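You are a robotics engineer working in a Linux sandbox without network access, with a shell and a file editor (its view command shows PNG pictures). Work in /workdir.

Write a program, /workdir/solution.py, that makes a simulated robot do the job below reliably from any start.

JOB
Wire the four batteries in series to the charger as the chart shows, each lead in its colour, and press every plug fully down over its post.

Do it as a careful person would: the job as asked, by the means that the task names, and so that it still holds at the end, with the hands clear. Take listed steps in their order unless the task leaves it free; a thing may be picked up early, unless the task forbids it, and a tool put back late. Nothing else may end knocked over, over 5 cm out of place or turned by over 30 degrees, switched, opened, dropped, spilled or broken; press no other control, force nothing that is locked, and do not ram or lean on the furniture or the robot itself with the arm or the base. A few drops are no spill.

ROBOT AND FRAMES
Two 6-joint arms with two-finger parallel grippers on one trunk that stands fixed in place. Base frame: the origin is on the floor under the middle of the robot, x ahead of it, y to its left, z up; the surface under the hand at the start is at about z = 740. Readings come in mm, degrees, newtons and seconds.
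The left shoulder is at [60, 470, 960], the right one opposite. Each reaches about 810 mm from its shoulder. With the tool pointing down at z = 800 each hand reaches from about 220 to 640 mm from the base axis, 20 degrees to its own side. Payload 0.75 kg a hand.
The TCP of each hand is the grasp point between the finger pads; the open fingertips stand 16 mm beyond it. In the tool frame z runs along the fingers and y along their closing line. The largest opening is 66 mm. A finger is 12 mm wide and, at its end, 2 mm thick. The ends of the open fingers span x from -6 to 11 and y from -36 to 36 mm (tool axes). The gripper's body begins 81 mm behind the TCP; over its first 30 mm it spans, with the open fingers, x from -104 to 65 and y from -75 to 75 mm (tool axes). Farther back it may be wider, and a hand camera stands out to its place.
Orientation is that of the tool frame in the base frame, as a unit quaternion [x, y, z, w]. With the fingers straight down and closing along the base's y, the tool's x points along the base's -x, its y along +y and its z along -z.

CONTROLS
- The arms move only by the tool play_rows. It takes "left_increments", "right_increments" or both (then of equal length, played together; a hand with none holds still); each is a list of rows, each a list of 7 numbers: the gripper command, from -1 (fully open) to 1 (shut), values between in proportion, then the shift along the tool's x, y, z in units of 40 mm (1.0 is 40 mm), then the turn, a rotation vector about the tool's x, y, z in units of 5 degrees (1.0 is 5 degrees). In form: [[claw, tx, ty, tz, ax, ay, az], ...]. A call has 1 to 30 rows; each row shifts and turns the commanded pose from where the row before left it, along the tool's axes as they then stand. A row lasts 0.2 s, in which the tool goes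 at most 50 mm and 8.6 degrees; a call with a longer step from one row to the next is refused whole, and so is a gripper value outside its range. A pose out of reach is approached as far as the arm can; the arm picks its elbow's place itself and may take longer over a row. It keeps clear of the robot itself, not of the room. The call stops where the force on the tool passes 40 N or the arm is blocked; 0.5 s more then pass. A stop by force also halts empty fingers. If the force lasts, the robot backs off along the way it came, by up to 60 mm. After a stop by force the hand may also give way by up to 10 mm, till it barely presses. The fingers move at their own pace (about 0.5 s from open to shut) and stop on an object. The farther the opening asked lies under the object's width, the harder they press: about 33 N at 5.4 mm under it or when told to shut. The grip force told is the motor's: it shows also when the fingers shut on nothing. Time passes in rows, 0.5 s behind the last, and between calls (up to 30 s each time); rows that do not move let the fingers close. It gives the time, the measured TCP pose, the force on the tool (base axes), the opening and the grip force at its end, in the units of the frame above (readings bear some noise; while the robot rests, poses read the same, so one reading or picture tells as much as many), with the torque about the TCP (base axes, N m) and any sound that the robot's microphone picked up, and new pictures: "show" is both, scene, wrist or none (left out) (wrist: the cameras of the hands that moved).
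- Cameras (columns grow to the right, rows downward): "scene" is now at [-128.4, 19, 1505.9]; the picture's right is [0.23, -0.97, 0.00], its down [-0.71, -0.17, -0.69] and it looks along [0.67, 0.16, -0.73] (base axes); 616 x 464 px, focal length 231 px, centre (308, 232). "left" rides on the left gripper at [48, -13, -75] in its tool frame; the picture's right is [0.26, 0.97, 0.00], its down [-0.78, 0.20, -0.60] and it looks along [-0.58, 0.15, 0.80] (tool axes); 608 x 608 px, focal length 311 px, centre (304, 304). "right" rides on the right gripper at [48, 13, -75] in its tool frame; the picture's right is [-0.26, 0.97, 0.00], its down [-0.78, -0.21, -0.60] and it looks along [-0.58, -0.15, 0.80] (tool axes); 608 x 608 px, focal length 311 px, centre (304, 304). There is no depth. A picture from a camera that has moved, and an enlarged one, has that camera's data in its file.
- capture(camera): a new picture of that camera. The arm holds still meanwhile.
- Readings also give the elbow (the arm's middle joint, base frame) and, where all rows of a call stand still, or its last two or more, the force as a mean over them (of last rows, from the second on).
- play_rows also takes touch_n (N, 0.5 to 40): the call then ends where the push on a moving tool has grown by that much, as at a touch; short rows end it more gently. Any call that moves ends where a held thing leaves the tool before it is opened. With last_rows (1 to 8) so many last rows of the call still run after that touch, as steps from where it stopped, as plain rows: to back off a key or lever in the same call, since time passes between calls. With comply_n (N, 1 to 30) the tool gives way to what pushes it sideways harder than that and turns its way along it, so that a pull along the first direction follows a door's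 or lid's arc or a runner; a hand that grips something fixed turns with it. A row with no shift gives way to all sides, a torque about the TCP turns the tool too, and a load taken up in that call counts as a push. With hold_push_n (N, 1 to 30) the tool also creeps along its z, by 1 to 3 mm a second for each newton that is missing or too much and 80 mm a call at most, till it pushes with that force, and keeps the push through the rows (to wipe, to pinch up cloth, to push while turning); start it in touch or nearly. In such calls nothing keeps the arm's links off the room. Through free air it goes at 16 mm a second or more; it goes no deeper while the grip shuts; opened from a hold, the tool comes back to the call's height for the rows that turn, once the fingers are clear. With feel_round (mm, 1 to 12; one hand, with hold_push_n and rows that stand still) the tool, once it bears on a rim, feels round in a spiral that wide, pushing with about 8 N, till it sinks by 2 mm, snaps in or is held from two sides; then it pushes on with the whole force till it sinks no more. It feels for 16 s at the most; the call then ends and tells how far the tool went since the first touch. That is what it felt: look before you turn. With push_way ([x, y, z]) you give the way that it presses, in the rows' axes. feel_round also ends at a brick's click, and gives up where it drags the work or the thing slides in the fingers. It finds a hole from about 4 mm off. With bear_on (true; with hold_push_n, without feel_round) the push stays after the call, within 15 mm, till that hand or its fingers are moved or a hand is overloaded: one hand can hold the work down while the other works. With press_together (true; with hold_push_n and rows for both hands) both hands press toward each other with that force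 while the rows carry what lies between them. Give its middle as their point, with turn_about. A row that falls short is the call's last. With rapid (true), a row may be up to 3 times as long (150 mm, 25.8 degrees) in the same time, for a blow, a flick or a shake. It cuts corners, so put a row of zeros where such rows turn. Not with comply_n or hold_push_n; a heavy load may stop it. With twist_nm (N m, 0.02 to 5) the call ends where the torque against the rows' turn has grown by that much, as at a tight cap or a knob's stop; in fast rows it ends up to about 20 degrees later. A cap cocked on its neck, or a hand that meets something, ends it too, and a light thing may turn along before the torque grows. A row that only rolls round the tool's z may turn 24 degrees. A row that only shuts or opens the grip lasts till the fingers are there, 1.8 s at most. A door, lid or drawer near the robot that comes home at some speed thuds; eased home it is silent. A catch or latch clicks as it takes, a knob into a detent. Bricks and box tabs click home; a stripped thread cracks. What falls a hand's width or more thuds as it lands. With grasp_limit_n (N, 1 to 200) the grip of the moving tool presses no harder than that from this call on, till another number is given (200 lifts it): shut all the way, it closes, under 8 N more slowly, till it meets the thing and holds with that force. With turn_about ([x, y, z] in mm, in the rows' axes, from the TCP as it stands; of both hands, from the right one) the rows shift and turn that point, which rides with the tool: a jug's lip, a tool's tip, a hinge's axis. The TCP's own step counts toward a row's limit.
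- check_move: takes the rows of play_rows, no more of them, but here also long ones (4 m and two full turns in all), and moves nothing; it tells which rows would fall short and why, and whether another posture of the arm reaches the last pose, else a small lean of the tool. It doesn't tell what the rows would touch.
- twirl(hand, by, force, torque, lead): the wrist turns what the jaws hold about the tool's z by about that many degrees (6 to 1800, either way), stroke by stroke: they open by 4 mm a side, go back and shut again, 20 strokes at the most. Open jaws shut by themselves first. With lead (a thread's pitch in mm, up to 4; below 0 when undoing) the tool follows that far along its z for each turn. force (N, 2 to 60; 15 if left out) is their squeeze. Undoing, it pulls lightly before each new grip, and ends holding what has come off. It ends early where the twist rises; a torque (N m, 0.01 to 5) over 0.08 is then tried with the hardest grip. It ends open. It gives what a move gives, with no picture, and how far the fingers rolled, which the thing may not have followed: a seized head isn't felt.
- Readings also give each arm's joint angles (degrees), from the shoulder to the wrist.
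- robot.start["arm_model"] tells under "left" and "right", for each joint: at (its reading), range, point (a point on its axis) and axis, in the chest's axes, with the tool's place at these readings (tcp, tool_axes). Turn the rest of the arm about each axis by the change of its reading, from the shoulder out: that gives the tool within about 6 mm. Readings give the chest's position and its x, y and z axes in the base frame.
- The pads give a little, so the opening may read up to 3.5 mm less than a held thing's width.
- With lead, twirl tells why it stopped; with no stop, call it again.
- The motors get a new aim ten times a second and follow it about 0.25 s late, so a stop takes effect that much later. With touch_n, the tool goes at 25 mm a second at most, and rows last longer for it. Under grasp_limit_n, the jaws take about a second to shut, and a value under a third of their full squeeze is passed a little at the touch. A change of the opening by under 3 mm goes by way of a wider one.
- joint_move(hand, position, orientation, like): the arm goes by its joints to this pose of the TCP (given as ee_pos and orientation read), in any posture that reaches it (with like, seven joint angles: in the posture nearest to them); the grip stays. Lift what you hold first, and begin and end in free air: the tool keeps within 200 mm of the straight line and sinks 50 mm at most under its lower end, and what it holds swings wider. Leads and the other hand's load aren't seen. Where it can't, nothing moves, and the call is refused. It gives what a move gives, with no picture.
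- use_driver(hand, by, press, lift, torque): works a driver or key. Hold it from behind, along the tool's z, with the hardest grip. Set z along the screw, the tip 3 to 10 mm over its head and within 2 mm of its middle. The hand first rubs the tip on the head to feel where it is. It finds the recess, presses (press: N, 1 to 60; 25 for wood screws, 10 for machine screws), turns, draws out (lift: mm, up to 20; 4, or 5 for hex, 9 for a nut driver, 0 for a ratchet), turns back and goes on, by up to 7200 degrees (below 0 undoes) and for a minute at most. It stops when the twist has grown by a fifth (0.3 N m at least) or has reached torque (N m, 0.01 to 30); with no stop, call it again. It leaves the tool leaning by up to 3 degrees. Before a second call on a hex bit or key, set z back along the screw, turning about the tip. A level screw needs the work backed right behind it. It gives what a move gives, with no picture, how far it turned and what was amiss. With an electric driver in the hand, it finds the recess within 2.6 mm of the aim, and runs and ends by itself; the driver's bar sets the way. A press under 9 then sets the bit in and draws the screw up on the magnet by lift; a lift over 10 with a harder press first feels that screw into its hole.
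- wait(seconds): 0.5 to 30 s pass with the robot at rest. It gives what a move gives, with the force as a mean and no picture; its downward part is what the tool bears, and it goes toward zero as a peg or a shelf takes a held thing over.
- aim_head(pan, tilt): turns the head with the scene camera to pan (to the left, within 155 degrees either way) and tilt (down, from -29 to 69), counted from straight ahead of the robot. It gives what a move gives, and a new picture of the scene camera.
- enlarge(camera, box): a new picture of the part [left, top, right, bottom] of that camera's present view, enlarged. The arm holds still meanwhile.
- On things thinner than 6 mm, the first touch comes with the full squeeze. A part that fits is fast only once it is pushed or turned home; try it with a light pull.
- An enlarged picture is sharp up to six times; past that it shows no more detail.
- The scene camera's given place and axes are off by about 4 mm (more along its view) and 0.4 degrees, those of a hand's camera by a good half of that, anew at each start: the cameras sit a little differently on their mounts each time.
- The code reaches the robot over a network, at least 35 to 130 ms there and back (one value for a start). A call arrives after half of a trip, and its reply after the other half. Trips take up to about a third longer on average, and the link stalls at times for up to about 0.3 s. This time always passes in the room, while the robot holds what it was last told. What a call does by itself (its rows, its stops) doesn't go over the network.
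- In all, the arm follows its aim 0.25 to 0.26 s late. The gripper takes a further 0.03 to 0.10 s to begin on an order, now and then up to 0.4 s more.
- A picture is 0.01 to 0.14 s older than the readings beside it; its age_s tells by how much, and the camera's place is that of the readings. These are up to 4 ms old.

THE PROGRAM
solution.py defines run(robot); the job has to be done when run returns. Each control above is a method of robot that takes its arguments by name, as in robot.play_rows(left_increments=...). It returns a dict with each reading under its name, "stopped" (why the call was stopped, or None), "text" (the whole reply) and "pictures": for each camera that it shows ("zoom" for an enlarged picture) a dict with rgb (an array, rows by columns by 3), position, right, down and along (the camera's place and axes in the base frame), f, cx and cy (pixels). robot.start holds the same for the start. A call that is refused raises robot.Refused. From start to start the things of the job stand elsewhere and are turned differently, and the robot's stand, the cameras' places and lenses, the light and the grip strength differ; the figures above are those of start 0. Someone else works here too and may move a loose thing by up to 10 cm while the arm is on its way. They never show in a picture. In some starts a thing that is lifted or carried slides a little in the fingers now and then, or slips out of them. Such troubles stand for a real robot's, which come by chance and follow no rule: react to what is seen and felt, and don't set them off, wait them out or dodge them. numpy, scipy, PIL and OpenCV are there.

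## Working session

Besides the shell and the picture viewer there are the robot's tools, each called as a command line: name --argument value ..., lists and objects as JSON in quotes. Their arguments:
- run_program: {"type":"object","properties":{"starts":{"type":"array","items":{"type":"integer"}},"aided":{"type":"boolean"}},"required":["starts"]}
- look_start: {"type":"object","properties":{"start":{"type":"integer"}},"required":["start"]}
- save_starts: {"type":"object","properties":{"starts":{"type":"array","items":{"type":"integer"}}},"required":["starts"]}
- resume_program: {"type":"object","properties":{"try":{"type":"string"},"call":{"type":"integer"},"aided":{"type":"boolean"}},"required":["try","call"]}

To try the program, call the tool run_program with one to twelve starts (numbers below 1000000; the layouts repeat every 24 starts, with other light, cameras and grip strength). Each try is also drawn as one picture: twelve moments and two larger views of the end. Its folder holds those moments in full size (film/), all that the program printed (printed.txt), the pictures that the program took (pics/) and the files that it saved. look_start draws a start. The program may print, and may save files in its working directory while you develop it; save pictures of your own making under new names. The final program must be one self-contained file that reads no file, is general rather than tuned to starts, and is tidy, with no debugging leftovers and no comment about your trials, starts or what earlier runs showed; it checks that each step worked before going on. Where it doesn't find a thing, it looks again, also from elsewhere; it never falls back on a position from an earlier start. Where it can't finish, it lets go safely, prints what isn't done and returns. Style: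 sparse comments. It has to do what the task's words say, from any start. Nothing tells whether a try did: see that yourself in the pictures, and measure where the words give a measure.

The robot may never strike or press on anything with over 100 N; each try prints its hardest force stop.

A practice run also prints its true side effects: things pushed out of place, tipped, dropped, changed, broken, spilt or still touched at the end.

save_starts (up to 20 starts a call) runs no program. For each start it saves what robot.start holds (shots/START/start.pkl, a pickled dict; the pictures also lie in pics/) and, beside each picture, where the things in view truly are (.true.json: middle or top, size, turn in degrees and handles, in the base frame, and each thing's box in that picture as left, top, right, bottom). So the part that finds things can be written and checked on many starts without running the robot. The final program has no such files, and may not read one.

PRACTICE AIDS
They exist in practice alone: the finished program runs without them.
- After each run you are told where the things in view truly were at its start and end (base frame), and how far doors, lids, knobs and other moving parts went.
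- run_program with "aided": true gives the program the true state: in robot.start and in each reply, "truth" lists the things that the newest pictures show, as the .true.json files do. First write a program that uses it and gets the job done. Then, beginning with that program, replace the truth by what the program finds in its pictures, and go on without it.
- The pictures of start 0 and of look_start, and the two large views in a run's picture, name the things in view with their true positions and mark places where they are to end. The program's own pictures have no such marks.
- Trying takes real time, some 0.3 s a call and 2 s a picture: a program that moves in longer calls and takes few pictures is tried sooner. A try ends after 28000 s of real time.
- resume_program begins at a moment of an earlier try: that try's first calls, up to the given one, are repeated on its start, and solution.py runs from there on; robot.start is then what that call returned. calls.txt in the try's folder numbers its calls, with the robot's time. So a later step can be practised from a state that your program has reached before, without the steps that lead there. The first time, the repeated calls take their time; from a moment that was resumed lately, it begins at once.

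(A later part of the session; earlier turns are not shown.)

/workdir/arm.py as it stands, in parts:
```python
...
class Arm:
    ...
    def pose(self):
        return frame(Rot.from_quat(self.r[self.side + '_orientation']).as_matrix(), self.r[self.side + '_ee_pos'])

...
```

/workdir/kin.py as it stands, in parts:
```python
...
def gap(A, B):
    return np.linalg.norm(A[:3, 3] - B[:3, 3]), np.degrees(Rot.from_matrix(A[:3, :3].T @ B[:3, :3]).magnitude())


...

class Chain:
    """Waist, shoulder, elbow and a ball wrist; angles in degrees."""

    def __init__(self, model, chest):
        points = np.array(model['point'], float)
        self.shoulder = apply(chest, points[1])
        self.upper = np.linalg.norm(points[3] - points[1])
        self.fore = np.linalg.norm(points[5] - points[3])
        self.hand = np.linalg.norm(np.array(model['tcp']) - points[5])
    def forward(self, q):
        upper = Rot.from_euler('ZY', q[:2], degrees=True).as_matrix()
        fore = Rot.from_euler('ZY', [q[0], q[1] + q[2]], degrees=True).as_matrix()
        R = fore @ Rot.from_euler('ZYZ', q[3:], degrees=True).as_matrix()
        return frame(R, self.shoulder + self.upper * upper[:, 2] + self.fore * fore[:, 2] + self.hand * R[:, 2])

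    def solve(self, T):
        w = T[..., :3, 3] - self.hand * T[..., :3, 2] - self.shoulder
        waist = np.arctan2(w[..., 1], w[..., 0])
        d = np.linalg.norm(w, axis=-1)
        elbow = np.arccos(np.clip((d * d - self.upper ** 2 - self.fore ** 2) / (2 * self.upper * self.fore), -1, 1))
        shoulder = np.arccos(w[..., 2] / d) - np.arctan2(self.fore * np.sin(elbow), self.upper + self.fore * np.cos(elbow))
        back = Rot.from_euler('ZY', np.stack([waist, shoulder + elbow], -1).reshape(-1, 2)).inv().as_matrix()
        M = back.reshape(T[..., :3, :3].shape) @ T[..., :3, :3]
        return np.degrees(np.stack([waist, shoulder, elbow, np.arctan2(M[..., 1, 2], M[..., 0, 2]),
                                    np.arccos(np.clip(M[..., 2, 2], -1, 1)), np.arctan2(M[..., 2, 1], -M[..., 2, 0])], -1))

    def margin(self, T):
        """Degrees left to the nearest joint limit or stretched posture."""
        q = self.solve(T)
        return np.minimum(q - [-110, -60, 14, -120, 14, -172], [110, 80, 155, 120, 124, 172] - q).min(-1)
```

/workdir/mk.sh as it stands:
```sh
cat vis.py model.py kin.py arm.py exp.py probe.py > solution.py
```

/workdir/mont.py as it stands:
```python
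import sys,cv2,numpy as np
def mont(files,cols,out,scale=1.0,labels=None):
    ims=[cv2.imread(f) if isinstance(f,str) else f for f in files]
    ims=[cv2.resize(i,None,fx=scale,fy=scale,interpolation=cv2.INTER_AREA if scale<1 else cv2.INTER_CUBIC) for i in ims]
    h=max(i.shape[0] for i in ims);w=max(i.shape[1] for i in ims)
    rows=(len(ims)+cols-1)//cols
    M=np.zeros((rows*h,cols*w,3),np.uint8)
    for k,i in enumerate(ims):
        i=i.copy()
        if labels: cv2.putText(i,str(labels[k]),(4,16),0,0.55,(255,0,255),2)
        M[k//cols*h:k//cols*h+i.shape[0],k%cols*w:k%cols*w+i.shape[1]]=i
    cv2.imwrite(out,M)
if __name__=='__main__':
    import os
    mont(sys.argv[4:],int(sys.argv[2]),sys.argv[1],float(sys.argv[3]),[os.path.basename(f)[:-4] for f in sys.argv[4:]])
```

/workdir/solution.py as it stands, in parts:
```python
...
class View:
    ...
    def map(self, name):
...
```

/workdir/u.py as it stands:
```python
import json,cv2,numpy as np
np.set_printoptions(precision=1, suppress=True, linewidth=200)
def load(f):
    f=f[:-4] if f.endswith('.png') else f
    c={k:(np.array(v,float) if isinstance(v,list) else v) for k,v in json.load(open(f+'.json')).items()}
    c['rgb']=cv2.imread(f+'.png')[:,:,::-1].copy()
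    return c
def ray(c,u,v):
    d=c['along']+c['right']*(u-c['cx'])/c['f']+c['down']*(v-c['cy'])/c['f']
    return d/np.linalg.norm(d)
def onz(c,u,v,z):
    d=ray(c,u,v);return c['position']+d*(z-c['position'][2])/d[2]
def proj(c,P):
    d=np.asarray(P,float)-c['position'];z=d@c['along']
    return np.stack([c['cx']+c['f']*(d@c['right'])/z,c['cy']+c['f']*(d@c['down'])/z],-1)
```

```bash
cd /workdir && cat > vis.py <<'E'
import cv2
import numpy as np
from scipy.spatial.transform import Rotation as Rot

# ---------------------------------------------------------------- geometry (mm, degrees, 4x4 poses)

UP = np.array([0.0, 0.0, 1.0])


def norm(v):
    return np.linalg.norm(v, axis=-1)


def unit(v):
    v = np.asarray(v, float)
    return v / (norm(v)[..., None] + 1e-12)


def ramp(x, lo, hi):
    return np.clip((x - lo) / (hi - lo), 0, 1)


def wrap(a):
    return (a + 180) % 360 - 180


def heading(v):
    return np.degrees(np.arctan2(v[..., 1], v[..., 0]))


def toward(azimuth):
    return turned(azimuth)[:3, 0]


def angle(a, b):
    return np.degrees(np.arccos(np.clip(unit(a) @ unit(b), -1, 1)))


def frame(R=np.eye(3), p=(0, 0, 0)):
    T = np.eye(4)
    T[:3, :3], T[:3, 3] = R, p
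    return T


def turned(azimuth, p=(0, 0, 0), back=0.0):
    return frame(Rot.from_euler('ZY', [azimuth, -back], degrees=True).as_matrix(), p)


def ori(azimuth=0.0, tilt=0.0):
    """The tool pointing down, its tip swung by tilt toward azimuth."""
    return Rot.from_euler('ZY', [azimuth, 180 - tilt], degrees=True).as_matrix()


def swing(a, b):
    return Rot.from_rotvec(unit(np.cross(a, b)) * angle(a, b), degrees=True).as_matrix()


def inv(T):
    return frame(T[:3, :3].T, -T[:3, :3].T @ T[:3, 3])


def apply(T, P):
    return np.asarray(P, float) @ T[:3, :3].T + T[:3, 3]


def shifted(T, d):
    return frame(T[:3, :3], T[:3, 3] + d)


def between(A, B, t):
    turn = Rot.from_matrix(A[:3, :3].T @ B[:3, :3]).as_rotvec()
    return frame(A[:3, :3] @ Rot.from_rotvec(turn * t).as_matrix(), A[:3, 3] + (B[:3, 3] - A[:3, 3]) * t)


def gap(A, B):
    return norm(A[:3, 3] - B[:3, 3]), np.degrees(Rot.from_matrix(A[:3, :3].T @ B[:3, :3]).magnitude())


def lathe(profile, n=36):
    around = np.arange(n) * 2 * np.pi / n
    return np.array([[r * np.cos(a), r * np.sin(a), z] for r, z in profile for a in around])


def box(x0, x1, y0, y1, z0, z1):
    return np.array([[x, y, z] for x in (x0, x1) for y in (y0, y1) for z in (z0, z1)], float)


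def bevelled(a, b, z0, z1, c):
    return np.vstack([box(c - a, a - c, c - b, b - c, z0, z1), box(-a, a, c - b, b - c, z0 + c, z1 - c),
                      box(c - a, a - c, -b, b, z0 + c, z1 - c)])


def lattice(x0, x1, y0, y1, z0, z1, step=26):
    axes = [np.linspace(a, b, int(np.ceil((b - a) / step)) + 1) for a, b in ((x0, x1), (y0, y1), (z0, z1))]
    return np.stack(np.meshgrid(*axes), -1).reshape(-1, 3)


# ---------------------------------------------------------------- fitting shapes to pictures

class View:
    """A white-balanced picture with its camera."""

    def __init__(self, pic):
        R = Rot.from_matrix(np.column_stack([pic['right'], pic['down'], pic['along']])).as_matrix()
        self.T = frame(R, pic['position'])
        self.f = float(pic['f'])
        self.c = np.array([pic['cx'], pic['cy']], float) - 0.5
        rgb = np.asarray(pic['rgb'])[:, :, :3].astype(np.float32)
        self.h, self.w = rgb.shape[:2]
        px = rgb[::4, ::4].reshape(-1, 3)
        hi, lo = px.max(1), px.min(1)
        pale = px[(hi - lo < 0.38 * hi) & (hi > 0.55 * np.percentile(hi, 90))]
        grey = np.median(pale, 0) if len(pale) > 50 else np.full(3, 150.0)
        self.rgb = rgb / grey.astype(np.float32)
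        self.hidden = np.zeros((self.h, self.w), np.uint8)
        r, g, b = cv2.split(cv2.GaussianBlur(self.rgb, (0, 0), 0.7))
        hi = np.maximum(np.maximum(r, g), b)
        level = hi + 0.08
        sat = (hi - np.minimum(np.minimum(r, g), b)) / level
        self.map = {
            'green': ramp((g - np.maximum(r, b)) / level, 0.10, 0.30),
            'red': ramp((r - np.maximum(g, b)) / level, 0.32, 0.50),
            'yellow': ramp((np.minimum(r, g) - b) / level, 0.22, 0.42) * ramp((r - g) / level, -0.15, -0.05),
            'black': ramp(hi, 0.50, 0.32) * ramp(sat, 0.38, 0.22),
            'grey': ramp(hi, 0.36, 0.52) * ramp(sat, 0.42, 0.22)}

    @property
    def eye(self):
        return self.T[:3, 3]

    def project(self, P):
        Q = (P - self.eye) @ self.T[:3, :3]
        return Q[..., :2] / np.maximum(Q[..., 2:], 1.0) * self.f + self.c

    def scale(self, p):
        return self.f / max((p - self.eye) @ self.T[:3, 2], 1.0)

    def ray(self, uv):
        d = (np.asarray(uv, float) - self.c) / self.f
        return unit(np.concatenate([d, np.ones_like(d[..., :1])], -1) @ self.T[:3, :3].T)

    def on_plane(self, uv, z):
        d = self.ray(uv)
        return self.eye + d * (z - self.eye[2]) / d[..., 2:]

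    def mask(self, *bodies, grow=0):
        mask = np.zeros_like(self.hidden)
        for P in bodies:
            P = P[(P - self.eye) @ self.T[:3, 2] > 4]
            if len(P) > 2:
                hull = cv2.convexHull(np.clip(self.project(P) * 4, -2e4, 2e4).astype(np.int32))
                cv2.fillConvexPoly(mask, hull, 1, shift=2)
                if grow:
                    cv2.polylines(mask, [hull], True, 1, 2 * grow, shift=2)
        return mask


def sample(img, uv):
    uv = uv.astype(np.float32)
    return cv2.remap(img, uv[..., 0], uv[..., 1], cv2.INTER_LINEAR, borderMode=cv2.BORDER_REPLICATE)


def outline(view, P, spacing=3.0):
    """Points on the silhouette of the convex body P, and their outward normals in the picture."""
    if ((P - view.eye) @ view.T[:3, 2]).min() < 15:
        return np.zeros((0, 3)), np.zeros((0, 2))
    uv = view.project(P)
    this = cv2.convexHull(uv.astype(np.float32), returnPoints=False)[:, 0]
    following = np.roll(this, -1)
    edge = uv[following] - uv[this]
    length = norm(edge) + 1e-9
    ends = np.cumsum(length)
    n = int(np.clip(ends[-1] / spacing, 8, 300))
    s = (np.arange(n) + 0.5) * ends[-1] / n
    k = np.searchsorted(ends, s)
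    t = (1 - (ends[k] - s) / length[k])[:, None]
    points = P[this[k]] * (1 - t) + P[following[k]] * t
    normals = unit(edge[k][:, ::-1] * [1, -1])
    return points, normals * np.sign(np.sum(normals * (view.project(points) - uv[this].mean(0)), 1))[:, None]


def find_edges(view, uv, normals, inside, outside, reach):
    """Offset along each normal to the nearest step out of the inside colour, and its strength."""
    steps = np.arange(-reach - 4, reach + 5)
    grid = uv[:, None] + steps[None, :, None] * normals[:, None]

    def fall(colour):
        m = sample(view.map[colour], grid)
        return (m[:, 1:-7] + m[:, 2:-6] + m[:, 3:-5] - m[:, 5:-3] - m[:, 6:-2] - m[:, 7:-1]) / 3

    score = np.minimum(fall(inside), -fall(outside)) if outside else fall(inside)
    blocked = sample(view.hidden, grid)
    score *= (blocked[:, 1:-7] == 0) & (blocked[:, 7:-1] == 0)
    offsets = steps[4:-4]
    best = np.argmax(score * (1 - 0.4 * (offsets / (reach + 1)) ** 2), 1)
    at = uv + offsets[best][:, None] * normals
    fine = np.arange(-3, 3.01, 0.5)
    profile = sample(view.rgb, at[:, None] + fine[None, :, None] * normals[:, None])
    slope = np.einsum('nkc,nc->nk', np.diff(profile, axis=1), profile[:, -1] - profile[:, 0])
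    slope = np.maximum(slope, 0) ** 2 + 1e-12
    shift = slope @ (fine[:-1] + 0.25) / slope.sum(1)
    return offsets[best] + shift, ramp(score[np.arange(len(uv)), best], 0.3, 0.6)


def match(view, parts, T, pivot, reach, joined):
    """Edge offsets along the model's outline, their weights, and how they change with its pose."""
    found = [np.zeros((0, 8))]
    bodies = [apply(T, part[0]) for part in parts]
    for body, (_, inside, outside) in zip(bodies, parts):
        points, normals = outline(view, body)
        uv = view.project(points)
        keep = (uv > 4).all(1) & (uv < [view.w - 5, view.h - 5]).all(1)
        if keep.any():
            keep &= sample(view.hidden, uv[None])[0] == 0
        for other in bodies if joined else ():
            if other is not body:
                hull = cv2.convexHull(view.project(other).astype(np.float32))
                keep &= np.array([cv2.pointPolygonTest(hull, tuple(p), True) < -1.5 for p in uv], bool)
        if keep.any():
            points, normals = points[keep], normals[keep]
            offset, weight = find_edges(view, uv[keep], normals, inside, outside, reach)
            q = (points - view.eye) @ view.T[:3, :3]
            push = np.column_stack([normals, -np.sum(normals * q[:, :2], 1) / q[:, 2]]) * view.f / q[:, 2:]
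            push = push @ view.T[:3, :3].T
            found.append(np.column_stack([push, np.cross(points - pivot, push), offset, weight]))
    found = np.vstack(found)
    return found[:, :6], found[:, 6], found[:, 7]


def fit(views, parts, poses, slack, reaches, pivot=(0, 0, 0), starts=None, joined=False):
    """Move a model till its outline lies on the edges in the pictures.

    It has one orientation, but a place of its own in each view. slack is how far (mm, degrees) it may
    be from the given poses. Returns the new poses and, for each view, the points matched and looked for.
    """
    n = len(views)
    now = list(starts or poses)
    prior = np.diag(np.append(np.full(3 * n, slack[0]), np.radians(np.ones(3) * slack[1])) ** -2.0)
    for reach in reaches:
        centres = [apply(T, pivot) for T in now]
        terms = [match(view, parts, T, c, reach, joined) for view, T, c in zip(views, now, centres)]
        J = np.vstack([np.hstack([np.kron(np.eye(n)[i], t[0][:, :3]), t[0][:, 3:]]) for i, t in enumerate(terms)])
        offset, weight = (np.concatenate([t[k] for t in terms]) for k in (1, 2))
        drift = np.concatenate([c - apply(T, pivot) for c, T in zip(centres, poses)]
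                               + [Rot.from_matrix(now[0][:3, :3] @ poses[0][:3, :3].T).as_rotvec()])
        step = np.zeros(3 * n + 3)
        for width in reach / np.arange(1, 5):
            trust = weight / (1 + ((offset - J @ step) / max(width, 0.6)) ** 2) ** 2
            step = np.linalg.solve(J.T @ (J * trust[:, None]) + prior, J.T @ (trust * offset) - prior @ drift)
        R = Rot.from_rotvec(step[-3:]).as_matrix()
        now = [frame(R, c + d - R @ c) @ T for T, c, d in zip(now, centres, step.reshape(-1, 3))]
    hits = np.split(weight * np.exp(-(offset - J @ step) ** 2), np.cumsum([len(t[1]) for t in terms])[:-1])
    return now, np.array([[h.sum(), len(h)] for h in hits])


def align(view, parts, T, span):
    """Turn T about the camera to where, within span pixels, its edges match best."""
    size, pad = 2 * span + 1, 2 * span + 8
    soft = {name: np.pad(cv2.GaussianBlur(view.map[name], (0, 0), 1.5) * (view.hidden == 0), pad)
            for name in {name for part in parts for name in part[1:] if name}}

    def window(name, p):
        x, y = np.round(p).astype(int) + pad - span
        return soft[name][y:y + size, x:x + size]

    score, spots = np.zeros((size, size), np.float32), []
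    for P, inside, outside in parts:
        points, normals = outline(view, apply(T, P), 5)
        for p, n in zip(view.project(points), 3 * normals):
            if -span < p[0] < view.w + span and -span < p[1] < view.h + span:
                score += window(inside, p - n) * (window(outside, p + n) if outside else 1 - window(inside, p + n))
                spots.append(p)
    if not spots:
        return T
    k = np.arange(-span, span + 1) / span
    score *= 1 - 0.15 * (k[:, None] ** 2 + k[None] ** 2)
    y, x = np.unravel_index(score.argmax(), score.shape)
    middle = np.median(spots, 0)
    R = swing(view.ray(middle), view.ray(middle + [x - span, y - span]))
    return frame(R, view.eye - R @ view.eye) @ T

E
cat > model.py <<'E'

# ---------------------------------------------------------------- the things

TABLE = 740.0
TOP = 93.0  # battery lids above the table
SEAT = TOP + 17  # middle of a plug that is home
SPAN = 220.0  # a stretched lead, from plug to plug

# The rack's frame: origin on the table under its middle, x to the rear, y to the left.
BATTERIES = (142.5, 47.5, -47.5, -142.5)
POSTS = {'charger +': (0.0, 235.0), 'charger -': (0.0, -235.0),
         **{f'{n} {sign}': (x, y) for n, y in enumerate(BATTERIES, 1) for sign, x in (('-', -42.0), ('+', 42.0))}}

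# The chart, from right to left so that no lead arches over a post still to be used; nearer post first.
CHART = [('black', 'charger -', '4 -'), ('yellow', '3 -', '4 +'), ('yellow', '2 -', '3 +'),
         ('yellow', '1 -', '2 +'), ('red', 'charger +', '1 +')]

BLOCKS = np.array([[-56, 56, -177, 177, 0, TOP], [-10, 10, -205, 205, 0, TOP + 5], [-23, 23, 214, 256, 0, TOP],
                   [-23, 23, -256, -214, 0, TOP], [110, 260, -125, 125, 0, 85], [-66, 66, -190, 190, 0, 19],
                   [-72, 72, -276, 276, 0, 4]])


def rack_parts():
    """Convex parts of the rack, each with its colour and the colour around it."""
    post = lathe([(4.96, 2), (4.96, 13.9), (4.35, 15.3), (2.9, 15.95)], 24)
    collar = lathe([(12.4, 0), (12.4, 1.95)])
    marks = (box(-40.5, -35.8, -28.4, -18.8, 0, 0), box(37.8, 48, -24.9, -22.5, 0, 0),
             box(41.7, 44.1, -28.9, -18.6, 0, 0), box(-55.4, -55.4, -17.1, 17.1, -62.4, -27.9),
             box(-9.2, 8.4, -34, 34, 2.9, 3.6))
    parts = [(post + [x, y, TOP], 'grey', None) for x, y in POSTS.values()]
    for y in BATTERIES:
        lid = np.array([0, y, TOP])
        parts += [(collar + lid + [-42, 0, 0], 'black', 'green'), (collar + lid + [42, 0, 0], 'red', 'green'),
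                  (bevelled(55.5, 34.35, -25, 0, 1.8) + lid, 'green', None)]
        parts += [(mark + lid, 'grey', 'green') for mark in marks]
    return parts + [(box(-22.5, -22.5, -244, -226, TOP - 30.1, TOP - 21.5), 'grey', 'black')]


RACK = rack_parts()

# A plug's frame: origin in its middle, z to its top, x along the boot where the cable leaves it.
PLUG = lathe([(10.4, -15), (11, -14.2), (11, 13.2), (10.5, 14.5), (9.2, 15)])
BOOT = lathe([(4.7, 9), (3.0, 20.5)], 16)[:, [2, 0, 1]] - [0, 0, 3]

FINGER = np.array([[x, y, 15.67] for x in (-4.8, 5.16) for y in (0.05, 1.64)]
                  + [[x, y, -32] for x in (-21.19, 15.28) for y in (4.41, 20.81)])
FINGER_ROOT = np.array([[x, y, z] for x, z in ((-28, -50), (22, -48), (20, -62), (-20, -62)) for y in (5.5, 32)])


def fingers(width, shape=FINGER):
    return [(shape + [0, width / 2, 0]) * [1, side, 1] for side in (1, -1)]


def plug_parts(colour):
    return [(PLUG, colour, None), (BOOT, colour, None)]


def seat(post, boot=0.0):
    return turned(boot, (*POSTS[post], SEAT))


def resting_height(plug):
    return TABLE + 15 * abs(plug[2, 2]) + 11 * norm(plug[:2, 2])

E
cat > see.py <<'E'

# ---------------------------------------------------------------- finding the rack, plugs and leads

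def find_rack(view):
    """The rack's pose in a view of the whole bench, or None."""
    v, u = np.nonzero(view.map['green'] > 0.5)
    P = view.on_plane(np.column_stack([u, v]), TABLE + TOP)
    P = P[(P[:, 0] < 700) & (abs(P[:, 1]) < 400)]
    if len(P) < 500:
        return None
    near = P[P[:, 0] < np.percentile(P[:, 0], 60)]
    T = turned(-np.degrees(np.arctan(np.polyfit(near[:, 1], near[:, 0], 1)[0])),
               (np.median(P[:, 0]) + 25, np.mean(np.percentile(near[:, 1], (2, 98))), TABLE))
    T = align(view, RACK, T, 45)
    (T,), score = fit([view], RACK, [T], (20, 3), (14, 10, 8, 5, 3, 2, 2), (0, 0, TOP))
    return T if score[0, 0] > 0.2 * score[0, 1] else None


def blobs(view, colour, radius, allowed):
    """Middles of the patches of a colour that are as thick as a plug, whose radius is given in pixels."""
    mask = ((view.map[colour] > 0.5) & (view.hidden == 0)).astype(np.uint8)
    _, labels, stats, _ = cv2.connectedComponentsWithStats(1 - mask, connectivity=4)
    mask |= (stats[:, cv2.CC_STAT_AREA] < 1.2 * radius ** 2)[labels]
    depth = cv2.distanceTransform(mask, cv2.DIST_L2, 5)
    weight = cv2.GaussianBlur(depth, (0, 0), 0.4 * radius) * (depth > 0.62 * radius) * allowed
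    spots = []
    while weight.max() > 0 and len(spots) < 16:
        v, u = np.unravel_index(weight.argmax(), weight.shape)
        if depth[v, u] < 1.7 * radius:
            spots.append(np.array([u, v], float))
        cv2.circle(weight, (int(u), int(v)), int(1.6 * depth[v, u]) + 1, 0, -1)
    return spots


def fit_plug(views, centres, colour):
    """Poses of a plug that may lie any way up near the given centres, and the share of its outline seen."""
    def refined(parts, R, places, reaches):
        poses, score = fit(views, parts, [frame(R, p) for p in centres], (8, 40), reaches,
                           starts=[frame(R, p) for p in places], joined=True)
        return np.mean(score[:, 0] / (score[:, 1] + 6)), poses, np.sum(score @ [1, -0.5])

    def coloured(poses, P):
        total = 0
        for view, T in zip(views, poses):
            uv = view.project(apply(T, P))
            told = sample(view.hidden | view.mask(apply(T, PLUG), grow=1), uv) == 0
            total = total + np.where(told, sample(view.map[colour], uv), 0.7).mean(1)
        return total

    parts = plug_parts(colour)
    reach = int(np.clip(4 * views[-1].scale(centres[-1]), 5, 14))
    leans = [(0, 0)] + [(a, 45) for a in range(0, 360, 60)] + [(a, 90) for a in range(0, 180, 45)]
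    bodies = [refined(parts[:1], turned(a, back=b)[:3, :3], centres, (reach, reach // 2, 3, 2)) for a, b in leans]
    bodies.sort(key=lambda body: -body[0])
    around = np.arange(0, 360, 10)
    cables = np.array([apply(turned(a), [[x, 0, -3] for x in range(13, 31, 2)]) for a in around])
    tried, results = [], []
    for share, poses, _ in bodies:
        axis = poses[0][:3, 2]
        if share < 0.7 * bodies[0][0] or len(tried) == 3 or any(abs(axis @ a) > 0.96 for a in tried):
            continue
        tried.append(axis)
        for flip in (0, 180):
            turn = [T @ turned(0, back=flip) for T in poses]
            if turn[0][2, 2] < -0.6:
                continue
            votes = coloured(turn, cables)
            for _ in range(3):
                a = around[votes.argmax()]
                votes[abs(wrap(around - a)) < 35] = 0
                R = (turn[0] @ turned(a))[:3, :3]
                results.append(refined(parts, R, [T[:3, 3] for T in poses], (4, 3, 2, 2)))
    if not results:
        return bodies[0][1], 0.0
    share, poses, _ = max(results, key=lambda r: r[2] * (1 + 0.03 * r[1][0][2, 2]))
    return poses, share


def trace(view, colour, A, B):
    """The best way for a cable from plug A to plug B through the picture, and the share of it in colour."""
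    a, b = apply(A, (21, 0, -3)), apply(B, (21, 0, -3))
    t = np.linspace(0, 1, 37)[:, None]
    curves = [(1 - t) ** 3 * a + 3 * t * (1 - t) ** 2 * (a + k * A[:3, 0]) + 3 * t * t * (1 - t) * (b + k * B[:3, 0])
              + t ** 3 * b for k in range(30, 170, 10)]
    curve = min(curves, key=lambda P: abs(norm(np.diff(P, axis=0)).sum() - (SPAN - 42)))
    uv = view.project(curve)
    normals = unit(np.gradient(uv, axis=0))[:, ::-1] * [1, -1]
    aside = np.arange(-40, 41) * view.scale(a)
    grid = uv[:, None] + aside[None, :, None] * normals[:, None]
    seen = sample(cv2.GaussianBlur(view.map[colour], (0, 0), 1.0), grid)
    jump = np.subtract.outer(np.arange(81), np.arange(81))
    total, back = -0.1 * (np.arange(81) - 40.0) ** 2, []
    for row in seen[1:]:
        options = total[None] - 0.012 * jump ** 2
        back.append(options.argmax(1))
        total = options.max(1) + row
    path = [np.argmax(total - 0.1 * (np.arange(81) - 40.0) ** 2)]
    for came in back[::-1]:
        path.insert(0, came[path[0]])
    rows = np.arange(len(uv))
    way = grid[rows, path]
    length = norm(np.diff(view.on_plane(way, curve[:, 2:]), axis=0)).sum()
    return way, seen[rows, path].mean() - ramp(abs(length - (SPAN - 42)), 25, 100)

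E
python3 - <<'E'
import re
s=open('/workdir/kin.py').read()
s=s[s.index('class Chain'):]
s=s.replace('''        """Degrees left to the nearest joint limit or stretched posture."""
        q = self.solve(T)
        return np.minimum(q - [-110, -60, 14, -120, 14, -172], [110, 80, 155, 120, 124, 172] - q).min(-1)''','''        """Degrees left to the nearest joint limit, or the like for a stretched arm."""
        q = self.solve(T)
        spare = self.upper + self.fore - norm(T[..., :3, 3] - self.hand * T[..., :3, 2] - self.shoulder)
        left = np.minimum(q - [-110, -60, 0, -120, 14, -172], [110, 80, 155, 120, 124, 172] - q)
        return np.minimum(left.min(-1), (spare - 5) / 2.5)''').replace('d = np.linalg.norm(w, axis=-1)','d = norm(w)').replace('np.linalg.norm','norm')
open('/workdir/kin.py','w').write('\n# ---------------------------------------------------------------- the arms\n\n'+s+'\n')
E
cat > lib.py <<'E'
import pickle,time,glob,json,os,sys
for _f in ('vis.py','model.py','see.py','kin.py'): exec(compile(open(_f).read(),_f,'exec'))
from u import load
from mont import mont
np.set_printoptions(precision=1, suppress=True, linewidth=220)
def canvas(view,scale=1):
    return cv2.resize(np.clip(view.rgb[:,:,::-1]*170,0,255).astype(np.uint8),None,fx=scale,fy=scale,interpolation=cv2.INTER_CUBIC)
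def draw(view,parts,T,scale=1,img=None,col=(255,0,255)):
    if img is None: img=canvas(view,scale)
    for P,a,b in parts:
        pts,n=outline(view,apply(T,P))
        if not len(pts): continue
        uv=view.project(pts)
        e,w=find_edges(view,uv,n,a,b,2)
        for p,ee,ww in zip(uv,e,w):
            if abs(p).max()<3000: cv2.circle(img,tuple(np.round((p+.5)*scale-.5).astype(int)),1 if scale>1.5 else 0,(255,255,0) if ww>.5 and abs(ee)<1.5 else col,-1)
    return img
def desc(T): return 'p%s tilt %.0f boot %.0f/%.0f'%(T[:3,3],angle(T[:3,2],UP),heading(T[:3,0]),90-angle(T[:3,0],UP))
E
cat > probe.py <<'E'

def run(robot):
    head = View(robot.aim_head(pan=0, tilt=50)['pictures']['scene'])
    s = robot.start
    chest = frame(np.array(s['chest axes']).T, s['chest position'])
    rows = {}
    for h, sg in (('left', 1), ('right', -1)):
        K = Chain(s['arm_model'][h], chest)
        T = frame(Rot.from_quat(s[h + '_orientation']).as_matrix(), s[h + '_ee_pos'])
        q = K.solve(T); q1 = K.solve(frame(ori(10 * sg, 0), [380, 560 * sg, 1000])); rows[h + '_increments'] = []
        for i in range(20):
            S = K.forward(q + (q1 - q) * (i + 1) / 20); D = inv(T) @ S; T = S
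            rows[h + '_increments'].append([-1, *map(float, D[:3, 3] / 40), *map(float, Rot.from_matrix(D[:3, :3]).as_rotvec(degrees=True) / 5)])
    r = robot.play_rows(**rows)
    corners = head.project(np.array([[250, 0, TABLE], [660, 0, TABLE + 140]]))
    top, bottom = int(corners[1, 1]), int(corners[0, 1])
    width = int(np.ceil((bottom - top) * head.w / head.h))
    left = (head.w - 3 * width) // 2
    tiles = [robot.enlarge(camera='scene', box=[left + i * width, top, left + (i + 1) * width, bottom])['pictures']['zoom'] for i in range(3)]
    print([(t['f'], t['cx'], t['cy'], t['rgb'].shape) for t in tiles])
E
echo 'cat vis.py model.py see.py kin.py probe.py > solution.py' > mk.sh; sh mk.sh; python3 -c "import solution"
```

```text
(no output)
```

run_program --starts '[26,29,31,38,43,47]'

```text
start 26: the program ran to its end; ended at 6 s after 5 calls; force stops 0; side effects: none; picture: runs/013_start26/film.png
truly, at the start (base frame, mm): red lead middle [447.0, 259.0, 746.0]; red plug middle [448.0, 365.0, 755.0], turned -93.0 degrees; red plug middle [437.0, 154.0, 755.0], turned 87.0 degrees; yellow lead middle [318.0, 140.0, 746.0]; yellow plug middle [334.0, 244.0, 755.0], turned -96.0 degrees; yellow plug middle [310.0, 35.0, 755.0], turned 84.0 degrees; yellow lead middle [419.0, 45.0, 746.0]; yellow plug middle [392.0, 147.0, 755.0], turned -77.0 degrees; yellow plug middle [438.0, -59.0, 755.0], turned 103.0 degrees; yellow lead middle [370.0, -77.0, 746.0]; yellow plug middle [376.0, 28.0, 755.0], turned -91.0 degrees; yellow plug middle [374.0, -183.0, 755.0], turned 89.0 degrees; black lead middle [449.0, -339.0, 746.0]; black plug middle [384.0, -256.0, 755.0], turned -55.0 degrees; black plug middle [506.0, -428.0, 755.0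], turned 125.0 degrees
truly, at the end (base frame, mm): red lead middle [447.0, 259.0, 746.0]; red plug middle [448.0, 365.0, 755.0], turned -93.0 degrees; red plug middle [437.0, 154.0, 755.0], turned 87.0 degrees; yellow lead middle [318.0, 140.0, 746.0]; yellow plug middle [334.0, 244.0, 755.0], turned -96.0 degrees; yellow plug middle [310.0, 35.0, 755.0], turned 84.0 degrees; yellow lead middle [419.0, 45.0, 746.0]; yellow plug middle [392.0, 147.0, 755.0], turned -77.0 degrees; yellow plug middle [438.0, -59.0, 755.0], turned 103.0 degrees; yellow lead middle [370.0, -77.0, 746.0]; yellow plug middle [376.0, 28.0, 755.0], turned -91.0 degrees; yellow plug middle [374.0, -183.0, 755.0], turned 89.0 degrees; black lead middle [449.0, -339.0, 746.0]; black plug middle [384.0, -256.0, 755.0], turned -55.0 degrees; black plug middle [506.0, -428.0, 755.0], turned 125.0 degrees
[(1031.4, 924.0, 219.6, (464, 616, 3)), (1031.4, 308.0, 219.6, (464, 616, 3)), (1031.4, -308.0, 219.6, (464, 616, 3))]

start 29: the program ran to its end; ended at 6 s after 5 calls; force stops 0; side effects: none; picture: runs/013_start29/film.png
truly, at the start (base frame, mm): red lead middle [447.0, 306.0, 746.0]; red plug middle [472.0, 408.0, 755.0], turned -107.0 degrees; red plug middle [411.0, 206.0, 755.0], turned 73.0 degrees; yellow lead middle [358.0, 156.0, 746.0]; yellow plug middle [339.0, 259.0, 755.0], turned -77.0 degrees; yellow plug middle [386.0, 54.0, 755.0], turned 103.0 degrees; yellow lead middle [409.0, 33.0, 746.0]; yellow plug middle [382.0, 135.0, 755.0], turned -78.0 degrees; yellow plug middle [428.0, -71.0, 755.0], turned 103.0 degrees; yellow lead middle [358.0, -176.0, 746.0]; yellow plug middle [384.0, -73.0, 755.0], turned -102.0 degrees; yellow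 plug middle [342.0, -280.0, 755.0], turned 79.0 degrees; black lead middle [331.0, -266.0, 745.0]; black plug middle [322.0, -161.0, 755.0], turned -89.0 degrees; black plug middle [330.0, -371.0, 755.0], turned 93.0 degrees
truly, at the end (base frame, mm): red lead middle [447.0, 306.0, 746.0]; red plug middle [472.0, 408.0, 755.0], turned -107.0 degrees; red plug middle [411.0, 206.0, 755.0], turned 73.0 degrees; yellow lead middle [358.0, 156.0, 746.0]; yellow plug middle [339.0, 259.0, 755.0], turned -77.0 degrees; yellow plug middle [386.0, 54.0, 755.0], turned 103.0 degrees; yellow lead middle [409.0, 33.0, 746.0]; yellow plug middle [382.0, 135.0, 755.0], turned -78.0 degrees; yellow plug middle [428.0, -71.0, 755.0], turned 103.0 degrees; yellow lead middle [358.0, -176.0, 746.0]; yellow plug middle [384.0, -73.0, 755.0], turned -102.0 degrees; yellow plug middle [342.0, -280.0, 755.0], turned 79.0 degrees; black lead middle [331.0, -266.0, 745.0]; black plug middle [322.0, -161.0, 755.0], turned -89.0 degrees; black plug middle [330.0, -371.0, 755.0], turned 93.0 degrees
[(1021.5, 926.2, 218.7, (464, 616, 3)), (1021.5, 310.2, 218.7, (464, 616, 3)), (1021.5, -305.8, 218.7, (464, 616, 3))]

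start 31: the program ran to its end; ended at 7 s after 5 calls; force stops 0; side effects: none; picture: runs/013_start31/film.png
truly, at the start (base frame, mm): red lead middle [400.0, 215.0, 746.0]; red plug middle [412.0, 320.0, 755.0], turned -99.0 degrees; red plug middle [379.0, 111.0, 755.0], turned 81.0 degrees; yellow lead middle [349.0, 117.0, 746.0]; yellow plug middle [380.0, 218.0, 755.0], turned -105.0 degrees; yellow plug middle [326.0, 14.0, 755.0], turned 75.0 degrees; yellow lead middle [434.0, -4.0, 746.0]; yellow plug middle [435.0, 102.0, 755.0], turned -93.0 degrees; yellow plug middle [425.0, -109.0, 755.0], turned 87.0 degrees; yellow lead middle [377.0, -99.0, 746.0]; yellow plug middle [410.0, 1.0, 755.0], turned -106.0 degrees; yellow plug middle [353.0, -202.0, 755.0], turned 74.0 degrees; black lead middle [359.0, -166.0, 746.0]; black plug middle [332.0, -64.0, 755.0], turned -78.0 degrees; black plug middle [376.0, -271.0, 755.0], turned 102.0 degrees
truly, at the end (base frame, mm): red lead middle [400.0, 215.0, 746.0]; red plug middle [412.0, 320.0, 755.0], turned -99.0 degrees; red plug middle [379.0, 111.0, 755.0], turned 81.0 degrees; yellow lead middle [349.0, 117.0, 746.0]; yellow plug middle [380.0, 218.0, 755.0], turned -105.0 degrees; yellow plug middle [326.0, 14.0, 755.0], turned 75.0 degrees; yellow lead middle [434.0, -4.0, 746.0]; yellow plug middle [435.0, 102.0, 755.0], turned -93.0 degrees; yellow plug middle [425.0, -109.0, 755.0], turned 87.0 degrees; yellow lead middle [377.0, -99.0, 746.0]; yellow plug middle [410.0, 1.0, 755.0], turned -106.0 degrees; yellow plug middle [353.0, -202.0, 755.0], turned 74.0 degrees; black lead middle [359.0, -166.0, 746.0]; black plug middle [332.0, -64.0, 755.0], turned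 -78.0 degrees; black plug middle [376.0, -271.0, 755.0], turned 102.0 degrees
[(1031.6, 924.0, 219.8, (464, 616, 3)), (1031.6, 308.0, 219.8, (464, 616, 3)), (1031.6, -308.0, 219.8, (464, 616, 3))]

start 38: the program ran to its end; ended at 6 s after 5 calls; force stops 0; side effects: none; picture: runs/013_start38/film.png
truly, at the start (base frame, mm): red lead middle [401.0, 248.0, 746.0]; red plug middle [358.0, 344.0, 755.0], turned -69.0 degrees; red plug middle [435.0, 148.0, 755.0], turned 111.0 degrees; yellow lead middle [355.0, 146.0, 746.0]; yellow plug middle [390.0, 246.0, 755.0], turned -107.0 degrees; yellow plug middle [328.0, 44.0, 755.0], turned 73.0 degrees; yellow lead middle [406.0, -69.0, 746.0]; yellow plug middle [413.0, 36.0, 755.0], turned -96.0 degrees; yellow plug middle [390.0, -174.0, 755.0], turned 84.0 degrees; yellow lead middle [352.0, -153.0, 746.0]; yellow plug middle [327.0, -51.0, 755.0], turned -74.0 degrees; yellow plug middle [387.0, -253.0, 755.0], turned 106.0 degrees; black lead middle [473.0, -276.0, 746.0]; black plug middle [450.0, -173.0, 755.0], turned -80.0 degrees; black plug middle [486.0, -381.0, 755.0], turned 100.0 degrees
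truly, at the end (base frame, mm): red lead middle [401.0, 248.0, 746.0]; red plug middle [358.0, 344.0, 755.0], turned -69.0 degrees; red plug middle [435.0, 148.0, 755.0], turned 111.0 degrees; yellow lead middle [355.0, 146.0, 746.0]; yellow plug middle [390.0, 246.0, 755.0], turned -107.0 degrees; yellow plug middle [328.0, 44.0, 755.0], turned 73.0 degrees; yellow lead middle [406.0, -69.0, 746.0]; yellow plug middle [413.0, 36.0, 755.0], turned -96.0 degrees; yellow plug middle [390.0, -174.0, 755.0], turned 84.0 degrees; yellow lead middle [352.0, -153.0, 746.0]; yellow plug middle [327.0, -51.0, 755.0], turned -74.0 degrees; yellow plug middle [387.0, -253.0, 755.0], turned 106.0 degrees; black lead middle [473.0, -276.0, 746.0]; black plug middle [450.0, -173.0, 755.0], turned -80.0 degrees; black plug middle [486.0, -381.0, 755.0], turned 100.0 degrees
[(1035.5, 926.1, 221.4, (464, 616, 3)), (1035.5, 310.1, 221.4, (464, 616, 3)), (1035.5, -305.9, 221.4, (464, 616, 3))]

start 43: the program ran to its end; ended at 6 s after 5 calls; force stops 0; side effects: none; picture: runs/013_start43/film.png
truly, at the start (base frame, mm): red lead middle [352.0, 197.0, 745.0]; red plug middle [367.0, 301.0, 755.0], turned -101.0 degrees; red plug middle [328.0, 94.0, 755.0], turned 80.0 degrees; yellow lead middle [336.0, 108.0, 745.0]; yellow plug middle [365.0, 209.0, 756.0], turned -103.0 degrees; yellow plug middle [317.0, 4.0, 755.0], turned 78.0 degrees; yellow lead middle [417.0, 6.0, 746.0]; yellow plug middle [405.0, 111.0, 755.0], turned -86.0 degrees; yellow plug middle [420.0, -100.0, 755.0], turned 94.0 degrees; yellow lead middle [425.0, -254.0, 746.0]; yellow plug middle [366.0, -166.0, 755.0], turned -53.0 degrees; yellow plug middle [492.0,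 -335.0, 755.0], turned 127.0 degrees; black lead middle [444.0, -336.0, 746.0]; black plug middle [426.0, -232.0, 755.0], turned -82.0 degrees; black plug middle [454.0, -441.0, 755.0], turned 98.0 degrees
truly, at the end (base frame, mm): red lead middle [352.0, 197.0, 745.0]; red plug middle [367.0, 301.0, 755.0], turned -101.0 degrees; red plug middle [328.0, 94.0, 755.0], turned 80.0 degrees; yellow lead middle [336.0, 108.0, 745.0]; yellow plug middle [365.0, 209.0, 756.0], turned -103.0 degrees; yellow plug middle [317.0, 4.0, 755.0], turned 78.0 degrees; yellow lead middle [417.0, 6.0, 746.0]; yellow plug middle [405.0, 111.0, 755.0], turned -86.0 degrees; yellow plug middle [420.0, -100.0, 755.0], turned 94.0 degrees; yellow lead middle [425.0, -254.0, 746.0]; yellow plug middle [366.0, -166.0, 755.0], turned -53.0 degrees; yellow plug middle [492.0, -335.0, 755.0], turned 127.0 degrees; black lead middle [444.0, -336.0, 746.0]; black plug middle [426.0, -232.0, 755.0], turned -82.0 degrees; black plug middle [454.0, -441.0, 755.0], turned 98.0 degrees
[(1025.9, 924.0, 220.4, (464, 616, 3)), (1025.9, 308.0, 220.4, (464, 616, 3)), (1025.9, -308.0, 220.4, (464, 616, 3))]

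start 47: the program ran to its end; ended at 6 s after 5 calls; force stops 0; side effects: none; picture: runs/013_start47/film.png
truly, at the start (base frame, mm): red lead middle [440.0, 292.0, 746.0]; red plug middle [454.0, 397.0, 755.0], turned -100.0 degrees; red plug middle [416.0, 190.0, 755.0], turned 80.0 degrees; yellow lead middle [423.0, 225.0, 746.0]; yellow plug middle [484.0, 311.0, 755.0], turned -123.0 degrees; yellow plug middle [369.0, 134.0, 755.0], turned 57.0 degrees; yellow lead middle [441.0, 25.0, 746.0]; yellow plug middle [445.0, 131.0, 755.0], turned -95.0 degrees; yellow plug middle [428.0, -80.0, 755.0], turned 86.0 degrees; yellow lead middle [428.0, -257.0, 746.0]; yellow plug middle [379.0, -164.0, 755.0], turned -60.0 degrees; yellow plug middle [487.0, -345.0, 755.0], turned 121.0 degrees; black lead middle [373.0, -208.0, 746.0]; black plug middle [385.0, -104.0, 755.0], turned -99.0 degrees; black plug middle [352.0, -312.0, 755.0], turned 81.0 degrees
truly, at the end (base frame, mm): red lead middle [440.0, 292.0, 746.0]; red plug middle [454.0, 397.0, 755.0], turned -100.0 degrees; red plug middle [416.0, 190.0, 755.0], turned 80.0 degrees; yellow lead middle [423.0, 225.0, 746.0]; yellow plug middle [484.0, 311.0, 755.0], turned -123.0 degrees; yellow plug middle [369.0, 134.0, 755.0], turned 57.0 degrees; yellow lead middle [441.0, 25.0, 746.0]; yellow plug middle [445.0, 131.0, 755.0], turned -95.0 degrees; yellow plug middle [428.0, -80.0, 755.0], turned 86.0 degrees; yellow lead middle [428.0, -257.0, 746.0]; yellow plug middle [379.0, -164.0, 755.0], turned -60.0 degrees; yellow plug middle [487.0, -345.0, 755.0], turned 121.0 degrees; black lead middle [373.0, -208.0, 746.0]; black plug middle [385.0, -104.0, 755.0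], turned -99.0 degrees; black plug middle [352.0, -312.0, 755.0], turned 81.0 degrees
[(1026.5, 924.0, 219.0, (464, 616, 3)), (1026.5, 308.0, 219.0, (464, 616, 3)), (1026.5, -308.0, 219.0, (464, 616, 3))]
```

```bash
cd /workdir && cat >> see.py <<'E'

class Plug:
    def __init__(self, colour, pose, post=None):
        self.colour, self.pose, self.post = colour, pose, post
        self.mate = None  # the plug at the cable's other end
        self.way = None  # the cable in the picture, from this plug on

    @property
    def at(self):
        return self.pose[:3, 3]

    def balls(self):
        """Spheres (x, y, z, radius) that fill the plug and its boot."""
        spheres = ((0, 0, 4, 15), (0, 0, -4, 15), (19, 0, -3, 4), (29, 0, -3, 3))
        return [np.append(apply(self.pose, s[:3]), s[3]) for s in spheres]


def loose_plugs(view, rack, colour, most):
    """The plugs of a colour that lie on the table."""
    P = view.on_plane(np.dstack(np.meshgrid(np.arange(view.w), np.arange(view.h))), TABLE + 15)
    allowed = (P[..., 0] > 255) & (P[..., 0] < rack[0, 3] + 90) & (abs(P[..., 1]) < 620)
    view.hidden = view.mask(*(apply(rack, box(*block)) for block in BLOCKS[:5]), grow=2)
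    found = []
    for spot in blobs(view, colour, 11 * view.scale(np.array([400, 0, TABLE])), allowed):
        (pose,), share = fit_plug([view], [view.on_plane(spot, TABLE + 15)], colour)
        pose[:3, 3] = view.on_plane(view.project(pose[:3, 3]), resting_height(pose))
        found.append((share, Plug(colour, pose)))
    plugs = []
    for share, plug in sorted(found, key=lambda f: -f[0]):
        if share > 0.35 and all(norm(plug.at - other.at) > 17 for other in plugs):
            plugs.append(plug)
            plug.share = share
    return plugs[:most]


def pair_up(view, plugs):
    """Give each plug the mate that its cable leads to."""
    links = []
    for i, a in enumerate(plugs):
        for b in plugs[:i]:
            if a.colour == b.colour and not (a.post and b.post) and norm(a.at - b.at) < SPAN + 20:
                way, share = trace(view, a.colour, a.pose, b.pose)
                links.append((share, way, a, b))
    for share, way, a, b in sorted(links, key=lambda link: -link[0]):
        print('      link', a.colour, a.at, b.at, round(share, 2))
        if not a.mate and not b.mate:
            a.mate, b.mate, a.way, b.way = b, a, way, way[::-1]


def lies_under(view, a, b):
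    """Whether the lead of plug a passes under that of plug b."""
    def fine(way):
        return np.column_stack([np.interp(np.arange(0, len(way) - 1, 0.2), np.arange(len(way)), c) for c in way.T])

    mine, theirs = fine(a.way), fine(b.way)
    apart = norm(mine[:, None] - theirs[None])
    close = apart.min(1) < 2.0
    if not close.any():
        return False
    i = np.nonzero(close)[0]
    j = apart[i].argmin(1)
    if a.colour == b.colour:
        # A cable is highest next to its plugs.
        return np.minimum(j, len(theirs) - j).min() < np.minimum(i, len(mine) - i).min()
    spots = (mine[i] + theirs[j])[None] / 2
    return sample(view.map[b.colour], spots).mean() > sample(view.map[a.colour], spots).mean()

E
cat > t4.py <<'E'
exec(open('lib.py').read())
ims=[]
for d in sorted(glob.glob(sys.argv[1])):
    tiles=[load(f) for f in sorted(glob.glob(d+'/pics/*zoom.png'))[:3]]
    v=View({**tiles[0],'rgb':np.hstack([t['rgb'] for t in tiles])})
    t=time.time();rack=find_rack(v);print(d,'rack',rack[:3,3],Rot.from_matrix(rack[:3,:3]).as_rotvec(degrees=True),time.time()-t)
    level=turned(heading(rack[:3,0]),v.on_plane(v.project(rack[:3,3]),TABLE))
    v.T=level@inv(rack)@v.T;rack=level
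    s=int(d.split('start')[1])%24
    tr=[t for t in json.load(open(f'shots/{s}/pics/000_scene.true.json'))['things'] if 'plug' in t['name']]
    ax=np.array([np.array(t['centre'])-4.5*toward(t['yaw']) for t in tr])
    img=draw(v,RACK,rack);plugs=[]
    for c,n in (('red',2),('yellow',6),('black',2)):
        t=time.time();ps=loose_plugs(v,rack,c,9);plugs+=ps[:n]
        for p in ps:
            k=norm(ax-p.at).argmin()
            print('  ',c,'%.2f'%p.share,desc(p.pose),'err',p.at-ax[k],round(wrap(heading(p.pose[:3,0])-tr[k]['yaw'])));draw(v,plug_parts(c),p.pose,1,img)
        print('  time %.1f'%(time.time()-t))
    pair_up(v,plugs)
    leads=[p for p in plugs if p.mate and p.at[1]>p.mate.at[1]]
    for p in leads:
        cv2.polylines(img,[np.round(p.way).astype(np.int32)],False,(255,0,0),1)
        for q in leads:
            if p is not q and lies_under(v,p,q): print('   ',p.colour,p.at,'under',q.colour,q.at)
    ims.append(img[:,250:-250])
mont(ims,1,'viz/a.png',1)
E
python3 t4.py 'runs/013_start[23]*' | grep -v link
```

```text
runs/013_start26 rack [553.7  -2.2 737.9] [0.5 0.  0.1] 0.24541473388671875
   red 0.80 p[443.4 375.7 755.5] tilt 3 boot -89/-1 err [-4.8  6.3  0.5] 4
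   red 0.78 p[431.7 156.7 755.5] tilt 3 boot 86/1 err [-5.1  7.2  0.5] -1
  time 0.7
   yellow 0.81 p[330.  255.6 755.3] tilt 1 boot -94/-0 err [-4.5  7.2  0.3] 2
   yellow 0.81 p[305.7  37.4 755.2] tilt 1 boot 82/0 err [-3.9  6.9  0.2] -2
   yellow 0.79 p[434.9 -55.9 755.4] tilt 2 boot 99/-1 err [-4.1  7.5  0.4] -4
   yellow 0.78 p[ 370.  -179.4  755.3] tilt 1 boot 87/0 err [-4.   8.1  0.3] -2
   yellow 0.78 p[371.7  40.  755.3] tilt 2 boot -88/0 err [-4.4  7.5  0.3] 3
   yellow 0.78 p[387.  158.2 755.4] tilt 2 boot -75/0 err [-4.   6.8  0.4] 2
  time 1.0
   black 0.78 p[ 377.9 -244.6  755.4] tilt 2 boot -56/2 err [-3.6  7.7  0.4] -1
   black 0.78 p[ 504.4 -423.   755.9] tilt 5 boot 123/-5 err [-4.2  8.7  0.9] -2
  time 0.4
runs/013_start29 rack [553.8 -14.4 741.7] [-0.  -0.  -0.2] 0.25142788887023926
   red 0.79 p[410.  197.5 755.4] tilt 2 boot 73/1 err [ 0.3 -4.2  0.4] 0
   red 0.79 p[473.7 407.2 755.7] tilt 4 boot -104/-3 err [ 0.4 -5.1  0.7] 3
  time 0.6
   yellow 0.81 p[338.  259.5 755.4] tilt 2 boot -74/-0 err [-0.  -3.8  0.4] 3
   yellow 0.79 p[381.2 135.6 755.4] tilt 2 boot -75/-0 err [ 0.1 -3.8  0.4] 3
   yellow 0.78 p[ 339.9 -288.1  755.4] tilt 2 boot 75/-1 err [-1.2 -3.7  0.4] -4
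   yellow 0.78 p[383.9 -72.8 755.3] tilt 2 boot -99/0 err [-1.1 -4.2  0.3] 3
   yellow 0.77 p[427.9 -78.8 755.5] tilt 3 boot 99/-1 err [-1.2 -3.4  0.5] -4
   yellow 0.71 p[386.5  45.5 755.4] tilt 2 boot 99/-0 err [-0.5 -4.1  0.4] -4
  time 0.9
   black 0.75 p[ 329.9 -379.6  754.6] tilt 105 boot 64/-40 err [-0.3 -4.1 -0.4] -29
   black 0.72 p[ 321.3 -160.3  755.3] tilt 1 boot -86/1 err [-0.6 -3.8  0.3] 3
  time 0.4
runs/013_start31 rack [546.3  -5.5 733.7] [-0.1  0.2  0.3] 0.2396392822265625
   red 0.80 p[395.5 327.5 755.1] tilt 1 boot -96/-0 err [-16.2   3.1   0.1] 3
   red 0.78 p[362.7 110.5 755. ] tilt 0 boot 80/-0 err [-15.6   3.9   0. ] -1
  time 0.4
   yellow 0.80 p[419.7 109.8 754.8] tilt 106 boot -81/-12 err [-15.5   3.3  -0.2] 12
   yellow 0.79 p[ 409.8 -109.5  755.2] tilt 1 boot 84/-0 err [-15.    4.    0.2] -3
   yellow 0.79 p[309.8  13.  755. ] tilt 0 boot 73/-0 err [-15.1   3.4   0. ] -2
   yellow 0.76 p[ 337.7 -202.6  755.1] tilt 0 boot 71/-0 err [-14.    3.7   0.1] -3
   yellow 0.75 p[365.4 225.5 755.2] tilt 1 boot -103/-0 err [-15.8   3.2   0.2] 2
   yellow 0.65 p[396.7   9.1 755. ] tilt 0 boot -103/-0 err [-14.6   3.7   0. ] 3
  time 0.9
   black 0.79 p[ 363.3 -271.   755.3] tilt 2 boot 99/-1 err [-13.6   3.4   0.3] -3
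   black 0.77 p[316.7 -56.5 755.1] tilt 1 boot -79/1 err [-14.4   3.    0.1] -1
  time 0.3
    black [316.7 -56.5 755.1] under yellow [396.7   9.1 755. ]
runs/013_start38 rack [553.2  -8.9 750.8] [ 0.4 -0.4 -0.1] 0.23895931243896484
   red 0.79 p[364.  348.8 755.5] tilt 3 boot -66/-0 err [7.7 0.6 0.5] 3
   red 0.79 p[443.9 144.5 755.4] tilt 2 boot 109/0 err [7.3 0.7 0.4] -2
  time 0.3
   yellow 0.79 p[ 396.7 -176.8  755.6] tilt 3 boot 81/-0 err [7.2 1.7 0.6] -3
   yellow 0.79 p[ 395.4 -256.   754.9] tilt 107 boot 77/-41 err [ 7.1  1.4 -0.1] -29
   yellow 0.78 p[332.8 -45.2 755.3] tilt 2 boot -73/1 err [7.  1.5 0.3] 1
   yellow 0.78 p[332.7  40.8 756.8] tilt 61 boot 89/11 err [6.  1.1 1.8] 16
   yellow 0.78 p[420.2  41.1 755.5] tilt 3 boot -94/-0 err [6.7 0.7 0.5] 2
   yellow 0.77 p[398.4 250.5 755.6] tilt 3 boot -105/-1 err [7.1 0.2 0.6] 2
  time 0.9
   black 0.79 p[ 492.7 -383.2  755.8] tilt 5 boot 96/-3 err [5.9 2.2 0.8] -4
   black 0.79 p[ 456.9 -167.4  754.5] tilt 75 boot -103/13 err [ 7.7  1.1 -0.5] -23
  time 0.4
```

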